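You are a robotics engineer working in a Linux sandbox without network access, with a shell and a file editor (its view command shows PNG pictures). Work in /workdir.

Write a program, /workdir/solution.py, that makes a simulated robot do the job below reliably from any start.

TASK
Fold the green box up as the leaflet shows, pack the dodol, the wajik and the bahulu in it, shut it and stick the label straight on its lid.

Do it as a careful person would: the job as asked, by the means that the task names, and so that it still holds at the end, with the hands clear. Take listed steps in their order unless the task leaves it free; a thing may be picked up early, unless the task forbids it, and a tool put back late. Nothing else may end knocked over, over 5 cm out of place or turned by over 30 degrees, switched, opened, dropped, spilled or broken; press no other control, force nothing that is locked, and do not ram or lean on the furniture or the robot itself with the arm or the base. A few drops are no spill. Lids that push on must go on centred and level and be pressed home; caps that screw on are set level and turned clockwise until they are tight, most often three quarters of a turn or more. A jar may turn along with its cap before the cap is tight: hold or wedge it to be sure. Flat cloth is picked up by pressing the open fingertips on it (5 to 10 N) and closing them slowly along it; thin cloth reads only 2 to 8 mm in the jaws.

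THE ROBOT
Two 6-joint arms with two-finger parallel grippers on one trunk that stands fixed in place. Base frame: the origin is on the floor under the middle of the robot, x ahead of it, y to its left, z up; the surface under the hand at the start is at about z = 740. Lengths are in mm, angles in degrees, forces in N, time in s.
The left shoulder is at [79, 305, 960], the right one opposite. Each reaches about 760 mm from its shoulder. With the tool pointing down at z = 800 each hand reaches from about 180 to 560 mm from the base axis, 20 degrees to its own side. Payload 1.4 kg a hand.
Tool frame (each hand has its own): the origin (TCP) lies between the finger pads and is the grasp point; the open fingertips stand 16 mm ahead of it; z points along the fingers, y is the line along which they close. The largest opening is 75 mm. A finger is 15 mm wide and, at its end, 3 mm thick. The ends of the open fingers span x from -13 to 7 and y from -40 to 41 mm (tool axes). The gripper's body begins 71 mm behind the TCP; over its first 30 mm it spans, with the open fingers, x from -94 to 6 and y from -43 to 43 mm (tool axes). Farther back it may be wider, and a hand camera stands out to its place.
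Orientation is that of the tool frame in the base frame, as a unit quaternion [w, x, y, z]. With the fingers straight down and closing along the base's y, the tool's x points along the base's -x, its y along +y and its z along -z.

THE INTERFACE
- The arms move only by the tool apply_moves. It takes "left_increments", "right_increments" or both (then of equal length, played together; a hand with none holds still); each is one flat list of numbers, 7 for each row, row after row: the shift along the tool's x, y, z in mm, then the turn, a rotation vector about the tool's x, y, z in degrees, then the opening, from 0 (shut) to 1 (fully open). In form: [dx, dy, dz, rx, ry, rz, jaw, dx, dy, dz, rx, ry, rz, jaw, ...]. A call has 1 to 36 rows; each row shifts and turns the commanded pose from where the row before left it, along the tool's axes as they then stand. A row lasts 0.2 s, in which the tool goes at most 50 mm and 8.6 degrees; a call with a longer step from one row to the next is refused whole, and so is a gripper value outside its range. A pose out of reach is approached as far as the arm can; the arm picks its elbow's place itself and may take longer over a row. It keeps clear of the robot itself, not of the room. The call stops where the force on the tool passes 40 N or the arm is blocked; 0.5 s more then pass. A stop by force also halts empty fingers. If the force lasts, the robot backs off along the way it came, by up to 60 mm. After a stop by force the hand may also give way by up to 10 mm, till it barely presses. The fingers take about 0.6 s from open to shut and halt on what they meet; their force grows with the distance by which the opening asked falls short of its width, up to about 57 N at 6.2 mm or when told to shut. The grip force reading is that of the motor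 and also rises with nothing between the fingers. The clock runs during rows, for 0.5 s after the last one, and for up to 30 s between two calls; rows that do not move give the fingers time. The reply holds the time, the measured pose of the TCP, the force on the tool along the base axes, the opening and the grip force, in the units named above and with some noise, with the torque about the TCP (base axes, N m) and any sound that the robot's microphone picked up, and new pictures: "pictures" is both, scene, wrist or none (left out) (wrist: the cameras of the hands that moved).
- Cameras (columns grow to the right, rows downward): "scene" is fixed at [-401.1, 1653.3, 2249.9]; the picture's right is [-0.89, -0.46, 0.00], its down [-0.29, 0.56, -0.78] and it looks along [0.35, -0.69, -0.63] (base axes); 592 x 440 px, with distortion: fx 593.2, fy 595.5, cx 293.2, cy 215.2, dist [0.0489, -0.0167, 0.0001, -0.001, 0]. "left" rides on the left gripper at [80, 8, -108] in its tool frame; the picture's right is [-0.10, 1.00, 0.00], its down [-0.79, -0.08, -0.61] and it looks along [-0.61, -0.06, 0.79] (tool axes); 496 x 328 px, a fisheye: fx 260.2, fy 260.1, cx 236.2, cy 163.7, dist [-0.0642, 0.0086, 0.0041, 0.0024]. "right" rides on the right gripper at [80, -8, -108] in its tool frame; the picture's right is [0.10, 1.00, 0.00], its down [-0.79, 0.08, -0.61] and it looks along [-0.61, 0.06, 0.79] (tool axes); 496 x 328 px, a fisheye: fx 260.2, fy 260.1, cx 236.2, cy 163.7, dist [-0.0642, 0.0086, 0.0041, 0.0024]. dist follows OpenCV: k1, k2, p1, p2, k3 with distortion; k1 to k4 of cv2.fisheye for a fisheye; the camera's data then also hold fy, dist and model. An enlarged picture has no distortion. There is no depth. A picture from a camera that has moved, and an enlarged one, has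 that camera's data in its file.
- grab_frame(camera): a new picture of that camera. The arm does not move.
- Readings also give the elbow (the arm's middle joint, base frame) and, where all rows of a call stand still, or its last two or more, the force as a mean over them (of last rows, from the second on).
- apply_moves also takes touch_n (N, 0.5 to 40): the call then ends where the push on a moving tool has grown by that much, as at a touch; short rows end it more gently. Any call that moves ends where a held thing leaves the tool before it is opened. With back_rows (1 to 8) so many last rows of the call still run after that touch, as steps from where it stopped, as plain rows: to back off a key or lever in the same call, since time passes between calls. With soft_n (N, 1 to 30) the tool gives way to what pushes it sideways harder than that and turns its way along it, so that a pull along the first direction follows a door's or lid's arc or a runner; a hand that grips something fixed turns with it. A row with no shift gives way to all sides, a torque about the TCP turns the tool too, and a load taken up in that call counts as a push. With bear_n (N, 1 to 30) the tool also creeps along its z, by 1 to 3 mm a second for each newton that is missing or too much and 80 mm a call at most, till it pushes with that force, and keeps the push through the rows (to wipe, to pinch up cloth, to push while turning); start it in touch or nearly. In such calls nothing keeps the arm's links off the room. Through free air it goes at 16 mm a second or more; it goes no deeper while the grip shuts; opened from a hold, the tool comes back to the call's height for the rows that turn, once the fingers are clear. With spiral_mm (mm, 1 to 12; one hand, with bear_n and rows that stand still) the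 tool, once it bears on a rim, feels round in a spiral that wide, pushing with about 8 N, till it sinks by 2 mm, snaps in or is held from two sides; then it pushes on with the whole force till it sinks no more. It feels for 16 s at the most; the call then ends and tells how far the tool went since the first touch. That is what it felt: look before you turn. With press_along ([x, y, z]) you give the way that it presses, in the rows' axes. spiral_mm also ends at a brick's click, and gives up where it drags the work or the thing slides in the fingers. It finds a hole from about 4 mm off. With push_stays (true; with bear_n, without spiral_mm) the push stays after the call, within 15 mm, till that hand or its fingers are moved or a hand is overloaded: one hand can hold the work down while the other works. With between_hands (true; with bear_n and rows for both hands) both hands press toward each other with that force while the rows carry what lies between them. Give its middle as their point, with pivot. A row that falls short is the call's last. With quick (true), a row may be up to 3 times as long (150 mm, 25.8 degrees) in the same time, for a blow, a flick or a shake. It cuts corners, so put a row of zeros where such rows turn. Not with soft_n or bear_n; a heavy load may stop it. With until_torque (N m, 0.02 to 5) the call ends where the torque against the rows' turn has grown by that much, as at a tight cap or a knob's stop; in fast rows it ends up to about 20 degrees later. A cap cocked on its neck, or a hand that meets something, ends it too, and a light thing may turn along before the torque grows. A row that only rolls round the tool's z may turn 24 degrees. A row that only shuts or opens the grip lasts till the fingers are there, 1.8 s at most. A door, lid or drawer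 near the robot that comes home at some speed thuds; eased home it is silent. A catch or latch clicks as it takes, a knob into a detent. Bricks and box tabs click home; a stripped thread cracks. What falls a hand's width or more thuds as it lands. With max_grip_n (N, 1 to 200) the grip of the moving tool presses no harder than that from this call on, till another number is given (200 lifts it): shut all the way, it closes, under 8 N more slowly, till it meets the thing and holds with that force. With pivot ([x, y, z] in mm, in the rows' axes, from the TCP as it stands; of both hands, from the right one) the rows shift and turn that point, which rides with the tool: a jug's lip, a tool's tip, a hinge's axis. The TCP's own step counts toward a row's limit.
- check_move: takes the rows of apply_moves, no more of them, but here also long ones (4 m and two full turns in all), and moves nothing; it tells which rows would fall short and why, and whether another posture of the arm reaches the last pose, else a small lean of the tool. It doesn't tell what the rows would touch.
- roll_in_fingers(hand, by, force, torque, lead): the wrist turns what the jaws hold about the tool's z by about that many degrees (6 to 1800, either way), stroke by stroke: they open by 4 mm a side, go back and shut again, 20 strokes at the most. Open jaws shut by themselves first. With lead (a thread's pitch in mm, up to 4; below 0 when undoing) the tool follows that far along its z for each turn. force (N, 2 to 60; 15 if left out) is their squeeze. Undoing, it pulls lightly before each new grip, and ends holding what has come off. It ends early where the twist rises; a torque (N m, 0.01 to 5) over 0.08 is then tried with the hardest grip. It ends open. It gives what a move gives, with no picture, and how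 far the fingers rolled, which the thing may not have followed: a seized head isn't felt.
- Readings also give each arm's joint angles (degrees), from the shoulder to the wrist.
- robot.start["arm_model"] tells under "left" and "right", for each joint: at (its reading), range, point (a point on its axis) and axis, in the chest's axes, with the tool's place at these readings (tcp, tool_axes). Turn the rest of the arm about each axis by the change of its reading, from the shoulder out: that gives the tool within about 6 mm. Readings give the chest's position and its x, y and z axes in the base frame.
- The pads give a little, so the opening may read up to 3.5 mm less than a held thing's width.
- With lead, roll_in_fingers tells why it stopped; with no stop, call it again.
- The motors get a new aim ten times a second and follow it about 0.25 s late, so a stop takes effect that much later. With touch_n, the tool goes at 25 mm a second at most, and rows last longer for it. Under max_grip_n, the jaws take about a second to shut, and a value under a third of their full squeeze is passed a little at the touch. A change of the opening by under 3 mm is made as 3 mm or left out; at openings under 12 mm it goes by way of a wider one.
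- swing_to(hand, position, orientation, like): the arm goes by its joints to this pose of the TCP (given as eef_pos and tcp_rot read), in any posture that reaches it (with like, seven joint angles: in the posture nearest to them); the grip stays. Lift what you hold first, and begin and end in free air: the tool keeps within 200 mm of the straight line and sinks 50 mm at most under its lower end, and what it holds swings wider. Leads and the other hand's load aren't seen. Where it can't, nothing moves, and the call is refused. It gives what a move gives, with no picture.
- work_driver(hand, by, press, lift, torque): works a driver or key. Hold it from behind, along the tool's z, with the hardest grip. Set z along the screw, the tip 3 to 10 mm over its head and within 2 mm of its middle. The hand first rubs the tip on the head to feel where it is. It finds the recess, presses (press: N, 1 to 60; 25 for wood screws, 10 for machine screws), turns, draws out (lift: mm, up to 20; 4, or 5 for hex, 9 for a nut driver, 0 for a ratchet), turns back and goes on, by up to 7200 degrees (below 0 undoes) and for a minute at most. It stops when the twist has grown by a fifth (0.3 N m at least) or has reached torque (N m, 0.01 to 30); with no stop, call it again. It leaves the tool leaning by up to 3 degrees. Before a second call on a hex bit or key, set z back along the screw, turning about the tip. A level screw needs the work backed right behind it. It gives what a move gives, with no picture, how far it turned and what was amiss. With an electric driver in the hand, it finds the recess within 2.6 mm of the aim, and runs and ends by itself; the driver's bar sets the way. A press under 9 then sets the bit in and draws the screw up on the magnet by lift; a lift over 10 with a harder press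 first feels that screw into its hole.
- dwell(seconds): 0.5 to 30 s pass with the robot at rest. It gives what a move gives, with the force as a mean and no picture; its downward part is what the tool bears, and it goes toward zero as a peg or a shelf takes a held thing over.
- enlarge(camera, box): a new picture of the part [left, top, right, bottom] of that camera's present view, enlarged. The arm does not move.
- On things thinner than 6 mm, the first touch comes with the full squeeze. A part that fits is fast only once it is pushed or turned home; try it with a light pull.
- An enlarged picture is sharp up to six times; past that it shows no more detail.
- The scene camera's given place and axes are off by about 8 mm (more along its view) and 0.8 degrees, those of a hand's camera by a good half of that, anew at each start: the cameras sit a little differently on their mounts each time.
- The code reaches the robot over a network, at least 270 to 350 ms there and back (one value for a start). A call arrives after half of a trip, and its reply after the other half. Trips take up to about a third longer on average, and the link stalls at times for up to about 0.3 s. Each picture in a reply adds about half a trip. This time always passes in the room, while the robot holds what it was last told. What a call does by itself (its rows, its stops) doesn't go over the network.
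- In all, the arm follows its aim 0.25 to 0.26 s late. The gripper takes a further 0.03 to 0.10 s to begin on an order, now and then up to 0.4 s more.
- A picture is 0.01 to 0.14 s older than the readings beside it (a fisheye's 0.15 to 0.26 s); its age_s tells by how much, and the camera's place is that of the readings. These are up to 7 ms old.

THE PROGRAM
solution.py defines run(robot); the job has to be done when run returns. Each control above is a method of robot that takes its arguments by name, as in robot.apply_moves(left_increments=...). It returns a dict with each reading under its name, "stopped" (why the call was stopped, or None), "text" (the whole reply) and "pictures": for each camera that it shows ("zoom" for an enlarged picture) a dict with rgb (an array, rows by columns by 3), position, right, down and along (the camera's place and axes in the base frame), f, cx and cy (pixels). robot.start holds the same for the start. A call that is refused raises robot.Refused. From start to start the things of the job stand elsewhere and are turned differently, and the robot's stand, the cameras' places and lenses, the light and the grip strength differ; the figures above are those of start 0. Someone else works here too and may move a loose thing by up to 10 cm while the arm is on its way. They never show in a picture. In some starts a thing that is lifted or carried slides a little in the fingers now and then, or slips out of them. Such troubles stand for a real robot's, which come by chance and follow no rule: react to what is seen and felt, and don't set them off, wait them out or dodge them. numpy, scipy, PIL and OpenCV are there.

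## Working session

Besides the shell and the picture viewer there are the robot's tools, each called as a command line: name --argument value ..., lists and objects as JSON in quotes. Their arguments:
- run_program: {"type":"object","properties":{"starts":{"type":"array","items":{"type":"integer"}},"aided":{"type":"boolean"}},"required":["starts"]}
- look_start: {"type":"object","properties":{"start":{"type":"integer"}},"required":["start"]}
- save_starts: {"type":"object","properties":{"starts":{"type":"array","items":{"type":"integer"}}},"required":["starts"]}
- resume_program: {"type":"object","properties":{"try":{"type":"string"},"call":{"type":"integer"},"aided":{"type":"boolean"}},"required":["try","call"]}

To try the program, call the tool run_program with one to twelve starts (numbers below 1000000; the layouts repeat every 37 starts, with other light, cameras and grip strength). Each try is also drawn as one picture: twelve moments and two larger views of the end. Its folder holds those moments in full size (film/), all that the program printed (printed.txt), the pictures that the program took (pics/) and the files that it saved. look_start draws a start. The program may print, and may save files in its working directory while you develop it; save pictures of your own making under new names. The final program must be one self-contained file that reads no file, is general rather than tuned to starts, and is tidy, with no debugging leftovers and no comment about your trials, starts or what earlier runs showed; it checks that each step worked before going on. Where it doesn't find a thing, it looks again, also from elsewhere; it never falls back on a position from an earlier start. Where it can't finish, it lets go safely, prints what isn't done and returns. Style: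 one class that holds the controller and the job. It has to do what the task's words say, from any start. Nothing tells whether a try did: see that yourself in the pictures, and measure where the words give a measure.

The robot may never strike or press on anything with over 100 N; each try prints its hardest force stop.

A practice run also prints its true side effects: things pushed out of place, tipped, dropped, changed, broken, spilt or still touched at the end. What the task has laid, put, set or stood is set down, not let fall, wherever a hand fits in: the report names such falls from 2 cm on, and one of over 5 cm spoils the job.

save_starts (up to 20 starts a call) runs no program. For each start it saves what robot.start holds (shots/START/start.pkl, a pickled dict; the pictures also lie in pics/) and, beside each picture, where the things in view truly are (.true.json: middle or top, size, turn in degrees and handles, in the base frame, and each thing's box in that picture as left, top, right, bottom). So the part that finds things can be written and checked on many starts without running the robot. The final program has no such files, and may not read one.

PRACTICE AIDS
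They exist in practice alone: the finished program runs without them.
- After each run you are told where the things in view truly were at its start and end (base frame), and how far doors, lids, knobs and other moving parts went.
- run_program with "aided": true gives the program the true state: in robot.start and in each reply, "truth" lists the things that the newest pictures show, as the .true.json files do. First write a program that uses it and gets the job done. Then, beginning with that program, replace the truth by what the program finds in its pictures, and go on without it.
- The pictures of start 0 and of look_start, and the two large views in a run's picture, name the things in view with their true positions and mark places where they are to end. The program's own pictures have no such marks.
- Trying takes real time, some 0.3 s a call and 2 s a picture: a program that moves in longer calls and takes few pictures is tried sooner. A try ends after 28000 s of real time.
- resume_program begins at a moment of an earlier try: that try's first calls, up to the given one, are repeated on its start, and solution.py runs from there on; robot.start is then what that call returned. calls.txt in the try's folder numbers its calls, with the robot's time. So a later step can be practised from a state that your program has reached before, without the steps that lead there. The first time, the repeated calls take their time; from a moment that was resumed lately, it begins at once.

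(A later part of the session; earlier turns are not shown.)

```bash
cd /workdir && cat src/00_head.py src/01_const.py
```

```text
"""Folds the gift box, packs the three sweets, shuts the lid and sticks the label on it.

Lengths are in mm, angles in degrees, forces in N. The box frame lies on the table under the
middle of the box's floor: x along the long side, y toward the lid, z up.
"""
import re
from contextlib import suppress
from types import SimpleNamespace

import cv2
import numpy as np
from scipy.ndimage import map_coordinates
from scipy.sparse import coo_matrix
from scipy.sparse.csgraph import dijkstra
from scipy.spatial import cKDTree
from scipy.spatial.transform import Rotation

HANDS = ("left", "right")
OTHER = {"left": "right", "right": "left"}
SIDE = {"left": 1, "right": -1}
X, Y, Z = np.eye(3)
TABLE = 740.0
TIP = 17.3
OPEN = 75.0


def sin(a):
    return np.sin(np.radians(a))


def cos(a):
    return np.cos(np.radians(a))


def wrap(a):
    return (a + 180) % 360 - 180


def norm(v):
    return np.linalg.norm(v, axis=-1)


def unit(v):
    v = np.asarray(v, float)
    return v / np.maximum(norm(v), 1e-9)[..., None]


def dot(a, b):
    return (a * b).sum(-1)


def pose(turn=np.eye(3), place=(0, 0, 0)):
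    turn, place = np.asarray(turn, float), np.asarray(place, float)
    m = np.zeros(np.broadcast_shapes(turn.shape[:-2], place.shape[:-1]) + (4, 4))
    m[..., :3, :3], m[..., :3, 3], m[..., 3, 3] = turn, place, 1
    return m


def shift(*v):
    return pose(place=v[0] if len(v) == 1 else v)


def spin(axis, angle):
    """Rotation matrices about an axis, or about rotation vectors if the angle is 1."""
    vectors = np.asarray(angle, float)[..., None] * axis
    return Rotation.from_rotvec(vectors.reshape(-1, 3), degrees=True).as_matrix().reshape(*vectors.shape, 3)


def swing(point, axis, angle):
    """The motion that turns about a line."""
    turn = spin(np.asarray(axis, float), angle)
    return pose(turn, point - turn @ point)


def inv(m):
    turn = np.swapaxes(m[..., :3, :3], -1, -2)
    return pose(turn, -(turn @ m[..., :3, 3:])[..., 0])


def carry(m, points):
    return np.asarray(points, float) @ np.swapaxes(m[..., :3, :3], -1, -2) + (
        m[..., None, :3, 3] if np.ndim(points) > 1 else m[..., :3, 3])


def motion(v):
    """A pose from six numbers: rotation vector, shift."""
    return pose(spin(v[..., :3], 1.0), v[..., 3:6])


def six(m):
    turns = Rotation.from_matrix(m[..., :3, :3].reshape(-1, 3, 3)).as_rotvec(degrees=True)
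    return np.concatenate([turns.reshape(*m.shape[:-2], 3), m[..., :3, 3]], -1)


def planar(x, y, yaw, z=TABLE):
    return pose(spin(Z, yaw), np.stack(np.broadcast_arrays(x, y, z), -1))


def heading(m):
    return np.degrees(np.arctan2(m[..., 1, 0], m[..., 0, 0]))


def project(camera, points):
    """Pixels of points that are given in the camera's own frame."""
    off = np.hypot(points[..., 0], points[..., 1]) + 1e-9
    k = camera.get("dist")
    if camera.get("model") == "fisheye":
        t = np.arctan2(off, points[..., 2])
        s = t * t
        scale = t * (1 + s * (k[0] + s * (k[1] + s * (k[2] + s * k[3])))) / off
    else:
        scale = 1 / np.maximum(points[..., 2], 1e-3)
        if k is not None:
            s = np.minimum((off * scale) ** 2, 2)
            scale = scale * (1 + s * (k[0] + s * (k[1] + s * k[4])))
    return points[..., :2] * scale[..., None] * (camera["f"], camera.get("fy", camera["f"])) + (
        camera["cx"], camera["cy"])


def rays(camera, pixels):
    """The ways in which a fisheye sees these pixels, in its own frame."""
    angles = np.arange(90.0)
    offs = (project(camera, np.c_[sin(angles), 0 * angles, cos(angles)])[:, 0] - camera["cx"]) / camera["f"]
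    flat = (pixels - np.array([camera["cx"], camera["cy"]])) / (camera["f"], camera["fy"])
    angles = np.interp(norm(flat), offs, angles)
    return np.c_[unit(flat) * sin(angles)[:, None], cos(angles)]


def camera_pose(camera):
    axes = np.c_[camera["right"], camera["down"], camera["along"]]
    return pose(Rotation.from_matrix(axes).as_matrix(), camera["position"])


def sample(image, pixels, outside=np.nan):
    return map_coordinates(image, [pixels[..., 1], pixels[..., 0]], order=1, cval=outside)


def dotted(line, gap):
    """Points spread along a polyline, and the line's direction at each."""
    points, ways = [], []
    for a, b in zip(line[:-1], line[1:]):
        n = int(norm(b - a) / gap + 0.3)
        points += [a + (b - a) * (k + 0.5) / n for k in range(n)]
        ways += [unit(b - a)] * n
    return np.reshape(points, (-1, line.shape[1])), np.reshape(ways, (-1, line.shape[1]))


def peak(score, offsets, reach):
    """For each row, the place and height of the best peak, nearer ones preferred."""
    score = np.nan_to_num(score)
    inner = score[:, 1:-1]
    is_peak = (inner >= score[:, :-2]) & (inner > score[:, 2:])
    best = (inner * is_peak * np.exp(-0.5 * (offsets[1:-1] / reach) ** 2)).argmax(1) + 1
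    row = np.arange(len(best))
    a, b, c = score[row, best - 1], score[row, best], score[row, best + 1]
    fine = 0.5 * (a - c) / np.minimum(a - 2 * b + c, -1e-9)
    return offsets[best] + (offsets[1] - offsets[0]) * np.clip(fine, -1, 1), b * is_peak[row, best - 1]


# The blank, lying flat. Each panel: its parent, the way in which it extends from its crease,
# the crease's distance from the middle along that way, and its outline from crease end to crease end.
HALF_CARD = 1.5
FLOOR_X, FLOOR_Y, WALL = 98.3, 54.1, 63.1
EAR = [(95, 57), (143, 58), (147, 62), (147, 100), (122, 114), (95, 115.2)]
MIDDLE_PANELS = {
    "front": ("floor", -Y, 54.1, [(-97, -54.1), (-97, -117.3), (-11, -117.3), (-7.5, -109.5), (0, -106.5),
                                  (7.5, -109.5), (11, -117.3), (97, -117.3), (97, -54.1)]),
    "back": ("floor", Y, 54.1, [(97, 54.1), (97, 117.2), (-97, 117.2), (-97, 54.1)]),
    "lid": ("back", Y, 117.2, [(88, 117.2), (88, 221.8), (-88, 221.8), (-88, 117.2)]),
    "tuck": ("lid", Y, 221.8, [(83.5, 221.8), (83.5, 262), (81, 271), (75, 277), (67, 280), (-67, 280),
                               (-75, 277), (-81, 271), (-83.5, 262), (-83.5, 221.8)]),
}
SIDE_PANELS = {
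    "front ear": ("front", 95, [(x, -y) for x, y in EAR[::-1]]),
    "back ear": ("back", 95, EAR),
    "outer": ("floor", 98.3, [(98.3, -55.5), (161.3, -55.5), (161.3, 55.5), (98.3, 55.5)]),
    "top": ("outer", 161.3, [(161.3, -53.5), (168.1, -53.5), (168.1, 53.5), (161.3, 53.5)]),
    "inner": ("top", 168.1, [(168.1, -51.5), (232, -49), (232, 49), (168.1, 51.5)]),
    "wing": ("lid", 87, [(87, 118), (100, 123), (115, 132), (130, 146), (143.5, 165), (143.5, 197), (87, 216.8)]),
}
SLOT = [(89, 17), (89, 39.5), (94, 39.5), (94, 17), (89, 17)]

# The sweets in the order of packing, with the hues of their wrappers (0 is red, 1 yellow), and the things' sizes.
SWEETS = {"dodol": (0.15, 0.55), "wajik": (0.55, 1.0), "bahulu": (-0.3, 0.15)}
SWEET, FEEDER, LABEL = np.array([46.0, 85, 18]), np.array([118.0, 120, 75]), np.array([60.0, 80])

# The left gripper's outline as its camera sees it when it is open, from the fingertips.
GRIPPER_OUTLINE = [
    [(6.5, -62, -75), (7.4, -61.1, -71.3), (7.4, -55.1, -56.6), (7.1, -47.6, -38), (6.7, -44.4, -28.9),
     (6, -40.2, -1.3), (6, -37.5, -1.3), (-7.3, -37.5, -1.6), (-37.1, -37.5, -44.1), (-48.4, -37.5, -60.8)],
    [(-36.4, 37.5, -47.6), (-8.8, 37.5, -3.4), (6, 37.5, -1.3), (6, 40.2, -1.3), (7.2, 44.4, -29.9),
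     (7.6, 49.8, -44), (7.1, 59.8, -67), (6.4, 60.6, -80.6)],
    [(2.3, -17.9, -88.6), (2.3, -1, -88.6)],
    [(8.4, 3.1, -81.7), (8.5, 21, -81.7)],
]

# For each joint: how far its motor and its gear give (degrees per N m), and its dead band from friction.
SOFTNESS = 1 / np.radians([80, 80, 80, 10, 10, 10])
GIVE = np.array([0.1, 0.03, 0.04, 0.25, 0.55, 0.4])
DEAD_BAND = np.array([0.22, 0.9, 0.62, 0.63, 0.48, 0.5])
# What is learnt about an arm: joint offsets, pose of its base, pose of its camera, give under load.
ARM_MEAN = np.r_[np.zeros(18), 0, 0, -0.1, 0.6, 0.9, 0]
ARM_SPREAD = np.r_[np.full(6, 3.0), 1, 1, 1, 15, 15, 8, 0.4, 0.4, 0.4, 4, 4, 6, 0.01, 0.2, 0.3, 0.5, 0.5, 0.5]
LOOK_NOISE = np.r_[np.full(3, 0.15), np.full(3, 0.7)]
PLATE = (np.array([-150, -600, 801]), np.array([151, 600, 864]))

# A crease: its stiffness (N mm per degree and mm of length), the share of a bend that stays, the bend
# that springs back whole, and the time in which that part sets too while the bend is held.
CREASE, SET_SHARE, YIELD, CREEP = 0.013, 0.6, 15.0, 10.0
# Flaps that are lifted off the table: their length, and where along the crease they can be taken.
FLAPS = {"front": (63.2, (-72, -45, 45, 72)), "tuck": (58.2, (-48, 0, 48)),
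         **{f"{h} inner": (60.0, (0,)) for h in HANDS}, **{f"{h} wing": (56.5, (181 * SIDE[h],)) for h in HANDS}}
HOLD, LEVER_PRESS, FLIP_PRESS, PINCH_PRESS, SWEET_GRIP, TWIST = 15.0, 19.0, 1.5, 3.5, 4.0, 450.0
FLAP_TIME, WALL_TIME = 12, 18
# Grips on a sweet: how far the hand leans along it, and how far from its middle it is taken.
GRIP_LEANS, GRIP_OFFSETS = (0, 14, -14, 28, -28, 42, -42, 55, -55), (0, 13, -13, 26, -26)
# How far from the label's middle the fingertips are when they hold it, and the lid's middle and top when it is shut.
LABEL_GRIP, LID = 23.0, np.array([0, 1.8, WALL + 2 * HALF_CARD])


class Snag(Exception):
    """A step that did not go as planned."""


def to(goal=None, **more):
    """A waypoint: goal (pose of the fingertips), force, at (where it acts), jaw, step, rows, angles (of the box)."""
    return dict(more, goal=goal)


def aimed(along, x):
    """The turn of a hand with its fingers along a way and its camera toward x."""
    along = unit(along)
    x = unit(x - along * dot(along, np.asarray(x, float))[..., None])
    return np.stack(np.broadcast_arrays(x, np.cross(along, x), along), -1)


def placed(turn, place, at=(0, 0, 0)):
    """The pose with this turn that puts the hand's point `at` on a place."""
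    return pose(turn, place) @ shift(-np.asarray(at, float))


def choices(*lists):
    """All the combinations of some values, as one array for each list."""
    return [v.ravel() for v in np.meshgrid(*(np.asarray(v) for v in lists), indexing="ij")]


def uprights(tilts=(14, 28)):
    """Turns of a hand that points more or less down, and their tilts."""
    tilt, way, roll = choices((0, *tilts), range(0, 360, 45), range(0, 360, 45))
    tilt, way, roll = (v[(tilt > 0) | (way == 0)] for v in (tilt, way, roll))
    return spin(np.c_[cos(way), sin(way), 0 * way], tilt) @ spin(Z, roll) @ spin(Y, 180), tilt


def block(place, size):
    return place, size * (-0.5, -0.5, 0), size * (0.5, 0.5, 1)


def box_distance(points, low, high):
    gap = np.maximum(low - points, points - high)
    return norm(np.maximum(gap, 0)) + np.minimum(gap.max(-1), 0)


class Packer:
    """The controller of the two arms, and the job."""
```

```bash
cd /workdir && cat src/10_arm.py src/15_room.py
```

```text
    def __init__(self, robot):
        self.robot = robot
        self.reply = robot.start
        self.arms = {h: self.read_arm(h) for h in HANDS}
        self.build_blank()
        self.build_gripper()
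        self.angles = dict.fromkeys(self.panels, 0.0)
        self.unsure = dict.fromkeys(list(self.panels)[1:], 0.2)
        self.box_places = []
        self.touched = True
        self.looks = []
        self.obstacles = {}
        self.things = {}
        self.packed = {}
        self.failures = {}
        self.table_edge = 0.0
        self.random = np.random.default_rng(0)
        for h in HANDS:
            self.resync(h)

    # ---------------------------------------------------------------- kinematics

    def read_arm(self, h):
        model = self.robot.start["arm_model"][h]
        used = [0, 1, 3, 4, 5, 6]
        chest = np.array(self.robot.start["chest position"]).round(-1)
        a = SimpleNamespace(at=np.array(model["at"])[used], range=np.array(model["range"])[used],
                            points=np.array(model["point"])[used] + chest,
                            axes=unit(np.array(model["axis"])[used]))
        a.tool = pose(Rotation.from_matrix(np.transpose(model["tool_axes"])).as_matrix(),
                      model["tcp"] + chest) @ shift(0, 0, TIP)
        a.cross = np.cross(np.eye(3), a.axes[:, None])
        a.wrist = a.points[5] + a.axes[5] * dot(a.points[4] - a.points[5], a.axes[5])
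        a.ahead = np.cross(a.axes[1], Z) * np.sign(dot(np.cross(a.axes[1], Z), a.points[1] - a.points[0]))
        a.mount = inv(self.read_pose(h)) @ camera_pose(self.robot.start["pictures"][h])
        a.learnt, a.mean, a.weight = ARM_MEAN.copy(), ARM_MEAN.copy(), np.diag(ARM_SPREAD ** -2.0)
        a.jaw, a.load, a.white = self.reply[h + "_grip_width"], 0, None
        return a

    def read_pose(self, h):
        w, x, y, z = self.reply[h + "_tcp_rot"]
        return pose(Rotation.from_quat([x, y, z, w]).as_matrix(), self.reply[h + "_eef_pos"]) @ shift(0, 0, TIP)

    @staticmethod
    def chain(a, q):
        """Fingertip poses, joint points and joint axes for rows of joint angles."""
        turn, place = np.broadcast_to(np.eye(3), q.shape[:-1] + (3, 3)), np.zeros(3)
        s, c = sin(q - a.at)[..., None, None], cos(q - a.at)[..., None, None]
        points, axes = [], []
        for i, k in enumerate(a.cross):
            axes.append(turn @ a.axes[i])
            points.append(turn @ a.points[i] + place)
            turn = turn @ (np.eye(3) + s[..., i, :, :] * k + (1 - c[..., i, :, :]) * (k @ k))
            place = points[-1] - turn @ a.points[i]
        return pose(turn, place) @ a.tool, np.stack(points, -2), np.stack(axes, -2)

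    def solve(self, a, goal):
        """Joint angles for fingertip poses, and how many degrees they stay within the arm's reach."""
        def signed(u, v, axis):
            return np.degrees(np.arctan2(dot(np.cross(u, v), axis), dot(u, v) - dot(u, axis) * dot(v, axis)))

        def flat(v, ahead=a.ahead):
            return dot(v, ahead) + 1j * v[..., 2]

        wrist = goal[..., :3, :3] @ carry(inv(a.tool), a.wrist) + goal[..., :3, 3]
        ahead = unit((wrist - a.points[0]) * (1, 1, 0))
        roll = goal[..., :3, :3] @ (a.tool[:3, :3].T @ a.axes[5])
        pitch = np.angle(flat(roll, ahead) / flat(a.axes[5]))
        upper, fore = flat(a.points[2] - a.points[1]), flat(a.points[3] - a.points[2])
        reach = (flat(wrist - a.points[0], ahead) - flat(a.points[1] - a.points[0])
                 - flat(a.wrist - a.points[3]) * np.exp(1j * pitch))
        inner = (abs(reach) ** 2 - abs(upper) ** 2 - abs(fore) ** 2) / (2 * abs(upper * fore))
        elbow = -np.arccos(np.clip(inner, -1, 1)) - np.angle(fore / upper)
        shoulder = np.angle(reach / (upper + fore * np.exp(1j * elbow)))
        sense = a.axes[1:4] @ np.cross(a.ahead, Z)
        q = np.zeros(goal.shape[:-2] + (6,)) + a.at
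        q[..., 0] += signed(a.ahead, ahead, a.axes[0])
        q[..., 1:4] += np.degrees(np.stack([shoulder, elbow, pitch - shoulder - elbow], -1)) * np.sign(sense)
        q[..., 3] = wrap(q[..., 3])
        axes = self.chain(a, q)[2]
        q[..., 4] += signed(axes[..., 5, :], roll, axes[..., 4, :])
        tool, _, axes = self.chain(a, q)
        q[..., 5] = wrap(q[..., 5] + signed(tool[..., :3, 0], goal[..., :3, 0], axes[..., 5, :]))
        spare = np.minimum(q - a.range[:, 0], a.range[:, 1] - q).min(-1)
        return q, np.minimum(np.minimum(spare, 162 - q[..., 2]), (0.89 - inner) * 150)

    def torques(self, a, q, force=None, at=None):
        """Joint torques (N m): of the arm's own weight, or of a force at a point of the hand."""
        tool, points, axes = self.chain(a, q)
        if force is not None:
            point = (tool[..., :3, :3] @ at[..., None])[..., 0] + tool[..., :3, 3]
            return dot(np.cross(point[..., None, :] - points, force[..., None, :]), axes) / 1000
        masses = ((1.2, points[..., 1:3, :].mean(-2), 1), (1.0, points[..., 2:4, :].mean(-2), 2),
                  (0.4, points[..., 4, :], 3), (1.0, carry(tool, (-40, 0, -126)), 5))
        return sum(dot(np.cross(centre[..., None, :] - points, -9.81 * mass * Z), axes) * (np.arange(6) <= link)
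                   for mass, centre, link in masses) / 1000

    @staticmethod
    def base(a, learnt):
        return shift(a.points[0]) @ motion(learnt[6:12]) @ shift(-a.points[0])

    def true_pose(self, a, q, learnt):
        """Where the fingertips truly are when the motors of the unloaded arm read q."""
        return self.base(a, learnt) @ self.chain(a, q + learnt[:6] + learnt[18:] * self.torques(a, q))[0]

    def motor_angles(self, h, goal):
        """The readings at which the fingertips truly are at these poses, and the reach to spare."""
        a = self.arms[h]
        true, spare = self.solve(a, inv(self.base(a, a.learnt)) @ goal)
        q = true - a.learnt[:6]
        q = q - a.learnt[18:] * self.torques(a, q)
        return q, np.minimum(spare, np.minimum(q - a.range[:, 0], a.range[:, 1] - q).min(-1))

    def joints(self, h):
        """The joint angles as read, less what the arm gives under the force that it exerts."""
        a = self.arms[h]
        return self.solve(a, self.read_pose(h))[0] - GIVE * a.push

    def where(self, h):
        """The true pose of the fingertips now."""
        return self.true_pose(self.arms[h], self.joints(h), self.arms[h].learnt)

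    def width(self, h):
        return self.reply[h + "_grip_width"]

    # ---------------------------------------------------------------- moving

    def resync(self, h):
        """Takes the hand's present pose for what it was last told."""
        a = self.arms[h]
        a.effort, a.push, a.sense = np.zeros(7), np.zeros(6), np.zeros(6)
        a.told, a.q, a.goal = self.read_pose(h), self.joints(h), self.where(h)

    def expand(self, h, ways, step):
        """Rows (pose, effort, jaw) that lead the hand through the waypoints. An effort is force, at and twist."""
        a = self.arms[h]
        goal, effort, jaw, rows = a.goal, a.effort, a.jaw, []
        for way in ways if isinstance(ways, list) else [ways]:
            way = way if isinstance(way, dict) else to(way)
            end = goal if way["goal"] is None else way["goal"]
            end_effort = np.r_[way.get("force", effort[:3]), way.get("at", effort[3:6]),
                               way.get("twist", 0 if "force" in way else effort[6])]
            turn, line = six(inv(goal) @ end)[:3], end[:3, 3] - goal[:3, 3]
            if abs(way.get("jaw", jaw) - jaw) >= 3 or way.get("jaw") in (0, OPEN):
                jaw = way["jaw"]
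            n = max(way.get("rows", 1), int(np.ceil(max(norm(line) / way.get("step", step), norm(turn) / 7.5) - 1e-6)))
            for t in np.arange(1, n + 1) / n:
                rows.append((pose(goal[:3, :3] @ spin(turn, t), goal[:3, 3] + line * t), effort + (end_effort - effort) * t, jaw))
            goal, effort = end, end_effort
        return rows

    def move(self, plans, step=30, **options):
        """Leads one hand or both through their waypoints, allowing for friction and for the soft joints."""
        plans = {h: self.expand(h, ways, step) for h, ways in plans.items()}
        solved = {}
        for h, rows in plans.items():
            a = self.arms[h]
            goals, efforts, _ = map(np.array, zip(*rows))
            q, spare = self.motor_angles(h, goals)
            if spare.min() < -1.5:
                raise Snag(f"the {h} hand can't reach there")
            solved[h] = q, self.torques(a, q, efforts[:, :3], efforts[:, 3:6]) + self.chain(a, q)[2][..., 2] * efforts[:, 6:] / 1000
        orders = {}
        for h, (q, pushes) in solved.items():
            a, orders[h] = self.arms[h], []
            for angles, a.push, (a.goal, a.effort, a.jaw) in zip(q, pushes, plans[h]):
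                a.q, a.sense = angles, np.clip(a.sense + (angles - a.q) / 0.25, -1, 1)
                orders[h].append(self.order(a))
        self.send(orders, **options)

    @staticmethod
    def order(a):
        """The joint angles and the opening that an arm has to be told."""
        return a.q + DEAD_BAND * a.sense + a.push * (SOFTNESS + GIVE), 0 if a.load else a.jaw

    def settle(self, *hands, times=2, within=1.0):
        """Nudges the joints that friction has left off their aim."""
        for _ in range(times):
            orders = {}
            for h in hands:
                a = self.arms[h]
                if norm(a.goal[:3, 3] - self.where(h)[:3, 3]) < within:
                    continue
                off = a.q - self.joints(h)
                further = np.where(off * a.sense > 0, a.sense + off / DEAD_BAND, np.sign(off))
                a.sense = np.where(abs(off) > (0.08, 0.08, 0.08, 0.2, 0.2, 0.3), further, a.sense)
                orders[h] = [self.order(a)]
            if orders:
                self.send(orders)

    def send(self, orders, **options):
        """Plays rows of joint angles and openings. A flap that shifts in the fingers halts a call, which is then taken up again."""
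        count, aims, done = max(map(len, orders.values())), {}, 0
        for h, order in orders.items():
            a, (q, jaws) = self.arms[h], zip(*order, *order[-1:] * (count - len(order)))
            aims[h] = self.chain(a, np.clip(q, a.range[:, 0] + 0.4, a.range[:, 1] - 0.4))[0], jaws
        while done < count:
            rows, reached = {h: [] for h in aims}, []
            while done < count:
                steps = {h: six(shift(0, 0, TIP) @ inv(self.arms[h].told) @ aims[h][0][done] @ shift(0, 0, -TIP)) for h in aims}
                n = 1 + int(max(max(norm(step[:3]) / 8.5, norm(step[3:]) / 49) for step in steps.values()))
                if len(reached) + n > 36:
                    break
                for h, (poses, jaws) in aims.items():
                    parts = motion(steps[h] * np.arange(n + 1)[:, None] / n)
                    rows[h] += [[*d[3:], *d[:3], jaws[done] / OPEN] for d in six(inv(parts[:-1]) @ parts[1:])]
                    self.arms[h].told = poses[done]
                reached, done = reached + [done] * n, done + 1
            self.reply = self.robot.apply_moves(**{h + "_increments": np.ravel(r).tolist() for h, r in rows.items()}, **options)
            fault = self.reply["stopped"] or next((k + str(v) for k, v in self.reply.items() if "out of reach" in k), "")
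            row = re.search(r"row (\d+).*held thing left", fault)
            if row and not any(self.arms[h].load for h in aims):
                done = min(reached[min(int(row[1]), len(reached) - 1)], count - 1)
                for h in aims:
                    self.arms[h].told = self.read_pose(h)
            elif fault:
                for h in aims:
                    self.resync(h)
                raise Snag("the arm stopped: " + fault)

    def wait(self, seconds):
        self.reply = self.robot.dwell(seconds=seconds)

    # ---------------------------------------------------------------- clearance

    def build_gripper(self):
        """Balls (x, y, z, radius) that fill the shut fingers and the rest of the left hand."""
        finger, rim = [], []
        for depth in (2, 7, 13, 20, 28, 37, 47, 58, 70):
            r = np.interp(depth, (0, 28, 66), (1.5, 3.6, 11.5))
            back = -6.5 - 0.85 * depth + r
            row = np.linspace(back, 6.5 - r, 2 + int((6 - back) / max(2 * r, 11)))
            finger += [(x, r, -depth, r) for x in row]
            rim += [depth in (2, 37, 70) and x in (row[0], row[-1]) for x in row]
        palm = [(x, y, -96, 14) for x in (-80, -56, -32, -8) for y in (-30, -10, 10, 30)]
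        rest = [(-44, 0, z, 31) for z in (-136, -161, -186)] + [(x, 5, -142, 7) for x in (0, 20, 40, 60)] + [(86, 8, -135, 16)]
        self.fingers = np.vstack([finger, np.array(finger) * (1, -1, 1, 1)])
        self.hand = np.vstack([self.fingers, palm, rest])
        self.radii = np.r_[self.hand[:, 3], 31, 29, 35, 35, [32] * 6]
        self.rim = np.flatnonzero(rim * 2 + [abs(ball[1]) > 20 for ball in palm] + [True] * (len(rest) + 9) + [False])

    def hand_balls(self, h, goal, jaw):
        """Centres of the balls that fill a hand."""
        opening = np.sign(self.hand[:, 1]) * (np.arange(len(self.hand)) < len(self.fingers))
        return carry(goal, self.hand[:, :3] * (1, SIDE[h], 1)
                     + Y * (opening * SIDE[h] * np.asarray(jaw)[..., None] / 2)[..., None])

    def balls(self, h, q, jaw):
        """Centres of the balls that fill an arm, in its own reckoning."""
        tool, points, axes = self.chain(self.arms[h], q)
        wrist = carry(tool, (-44, 0, -183))
        out = unit(points[..., 4, :] - wrist)
        more = [wrist + out * 45, wrist + out * 68] + [points[..., 3, :] + axes[..., 3, :] * d for d in (12, -12)]
        more += [points[..., 3, :] + (points[..., 2, :] - points[..., 3, :]) * t for t in np.linspace(0.2, 1, 5)]
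        more.append(points[..., 1, :])
        return np.concatenate([self.hand_balls(h, tool, jaw), np.stack(more, -2)], -2)

    def true_balls(self, h, q, jaw):
        a = self.arms[h]
        return carry(self.base(a, a.learnt), self.balls(h, q + a.learnt[:6] + a.learnt[18:] * self.torques(a, q), jaw))

    def body(self, h, q, jaw, push=0):
        """An arm's balls as the robot reckons them from its orders, and as they truly are."""
        return np.stack([self.balls(h, q + push * (SOFTNESS + GIVE), jaw), self.true_balls(h, q, jaw)], -3)

    def stance(self, h):
        a = self.arms[h]
        return self.body(h, a.q, a.jaw, a.push)

    def slabs(self, angles=None, place=np.eye(4)):
        """The panels that stand off the table and the sweets in the box, as slabs (pose, low corner, high corner)."""
        return {**{name: (place @ fold, np.r_[panel.outline.min(0), 0], np.r_[panel.outline.max(0), 2 * HALF_CARD])
                   for (name, panel), fold in zip(self.panels.items(), self.folded(angles).values())
                   if (panel.outline @ fold[2, :2]).max() + fold[2, 3] > 8},
                **{name: block(place @ spot, SWEET) for name, spot in self.packed.items()}}

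    def box_slabs(self):
        return self.slabs(place=self.box) if self.box_places else {}

    def gap(self, centres, slabs, touch=()):
        """What balls have to spare from slabs. The fingers may come nearer, and may touch some."""
        is_finger = np.arange(centres.shape[-2]) < len(self.fingers)
        spare, gaps = self.radii[:len(is_finger)] + np.where(is_finger, 2, 7), np.full(centres.shape[:-2], 99.0)
        for name, (place, low, high) in slabs.items():
            first = len(self.fingers) if name in touch else 0
            distance = box_distance(carry(inv(place), centres[..., first:, :]), low, high)
            gaps = np.minimum(gaps, (distance - spare[first:]).min(-1))
        return gaps

    def room(self, body, touch=()):
        """What an arm has to spare from the robot's trunk and mast, its own shoulder, the table and the things that stand about."""
        true, count = body[..., 1, :, :], len(self.fingers)
        trunk = (box_distance(body[..., self.rim, :], *PLATE) - self.radii[self.rim]).min(-1) - (25, 8)
        above = true[..., 2] - self.radii - TABLE
        table = np.minimum(above[..., count:].min(-1) - 7, np.where(above[..., :count].min(-1) < -4, -9, 99))
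        hand, (elbow, shoulder) = self.rim[:-9], np.moveaxis(body[..., 0, -2:, None, :], -3, 0)
        offs, along = body[..., 0, hand, :] - shoulder, unit(elbow - shoulder)
        own = norm(offs - along * np.maximum(dot(offs, along), 0)[..., None]) - self.radii[hand] - 62
        return np.min([trunk.min(-1), table, own.min(-1), true[..., 0].min(-1, where=abs(true[..., 1]) < 90, initial=200) - 95,
                       self.gap(true, self.obstacles, touch)], 0)

    def apart(self, one, other):
        """What two arms have to spare from each other."""
        p, q, radii = one[..., self.rim, :], other[..., self.rim, :], self.radii[self.rim]
        square = dot(p, p)[..., None] + dot(q, q)[..., None, :] - 2 * p @ np.swapaxes(q, -1, -2)
        return ((np.sqrt(np.maximum(square, 0)) - radii - radii[:, None]).min((-1, -2)) - (29, 12)).min(-1)

    def between(self, a, start, end, step=38):
        """Rows of joint angles that lead evenly from one posture to another."""
        poses = self.chain(a, np.linspace(start, end, 9))[0]
        steps = six(inv(poses[:-1]) @ poses[1:])
        count = int(8 * max(norm(steps[:, 3:]).max() / step, norm(steps[:, :3]).max() / 8)) + 1
        return np.linspace(start, end, count + 1)[1:]

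    def route(self, h, goal, jaw):
        """Rows of joint angles that take a hand to a pose through free air, or None."""
        a, other = self.arms[h], self.stance(OTHER[h])
        slabs = self.box_slabs()
        end = self.motor_angles(h, goal)[0]

        def room(q):
            body = self.body(h, np.stack([q, q], 1), np.array([jaw, a.jaw]))
            true = body[..., 1, :, :]
            return np.min([self.room(body), self.apart(body, other), self.gap(true, slabs) - a.load,
                           true[..., 2].min(-1) - TABLE - 12 - a.load], (0, 2))

        first, last = room(np.array([a.q, end]))
        lifts = [(0, 0), (0, 50), (50, 0), (50, 50), (50, 120), (120, 50), (120, 120), (200, 200)]
        tries = [[shift(0, 0, up) @ p for p, up in zip((a.goal, goal), ups) if up] for ups in lifts]
        tries += [[a.goal @ shift(0, 0, -back), goal @ shift(0, 0, -back)] for back in (40, 90)]
        for _ in range(60):
            via = shift(self.random.normal(0, 70, 3) + (0, 40 * SIDE[h], 110))
            tries.append([shift(0, 0, 40) @ a.goal, via @ a.goal, via @ goal, shift(0, 0, 40) @ goal][self.random.integers(2):])
        for vias in tries:
            stops, spare = self.motor_angles(h, np.array([*vias, goal]))
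            if spare[:-1].min(initial=9) < 0:
                continue
            path = np.vstack([self.between(a, p, q, 19) for p, q in zip([a.q, *stops], stops)])
            need = np.minimum(first + np.arange(len(path)) * 2, last + np.arange(len(path))[::-1] * 2) - 1.5
            if (room(path) >= np.minimum(need, 12)).all():
                return np.vstack([self.between(a, p, q) for p, q in zip([a.q, *stops], stops)])
        return None

    def travel(self, h, goal, jaw=None):
        a = self.arms[h]
        jaw = a.jaw if jaw is None else jaw
        path = self.route(h, goal, jaw)
        if path is None:
            raise Snag(f"the {h} hand has no free way")
        a.goal, a.jaw, a.effort, a.push, orders = goal, jaw, np.zeros(7), np.zeros(6), []
        for q in path:
            a.q, a.sense = q, np.clip(a.sense + (q - a.q) / 0.25, -1, 1)
            orders.append(self.order(a))
        self.send({h: orders})

    def park(self, h):
        goal = pose(aimed(-Z, (-1, -0.3 * SIDE[h], 0)), (260, 420 * SIDE[h], 930))
        if norm(self.arms[h].goal[:3, 3] - goal[:3, 3]) > 40:
            self.travel(h, goal)

    def reach(self, h, goal, jaw=None, body=None):
        """Brings a hand to a pose, with the other one out of the way of it and of its work."""
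        jaw = self.arms[h].jaw if jaw is None else jaw
        body = self.body(h, self.motor_angles(h, goal)[0], jaw) if body is None else body
        if self.apart(body, self.stance(OTHER[h])).min() < 25 or self.route(h, goal, jaw) is None:
            self.park(OTHER[h])
        self.travel(h, goal, jaw)
```

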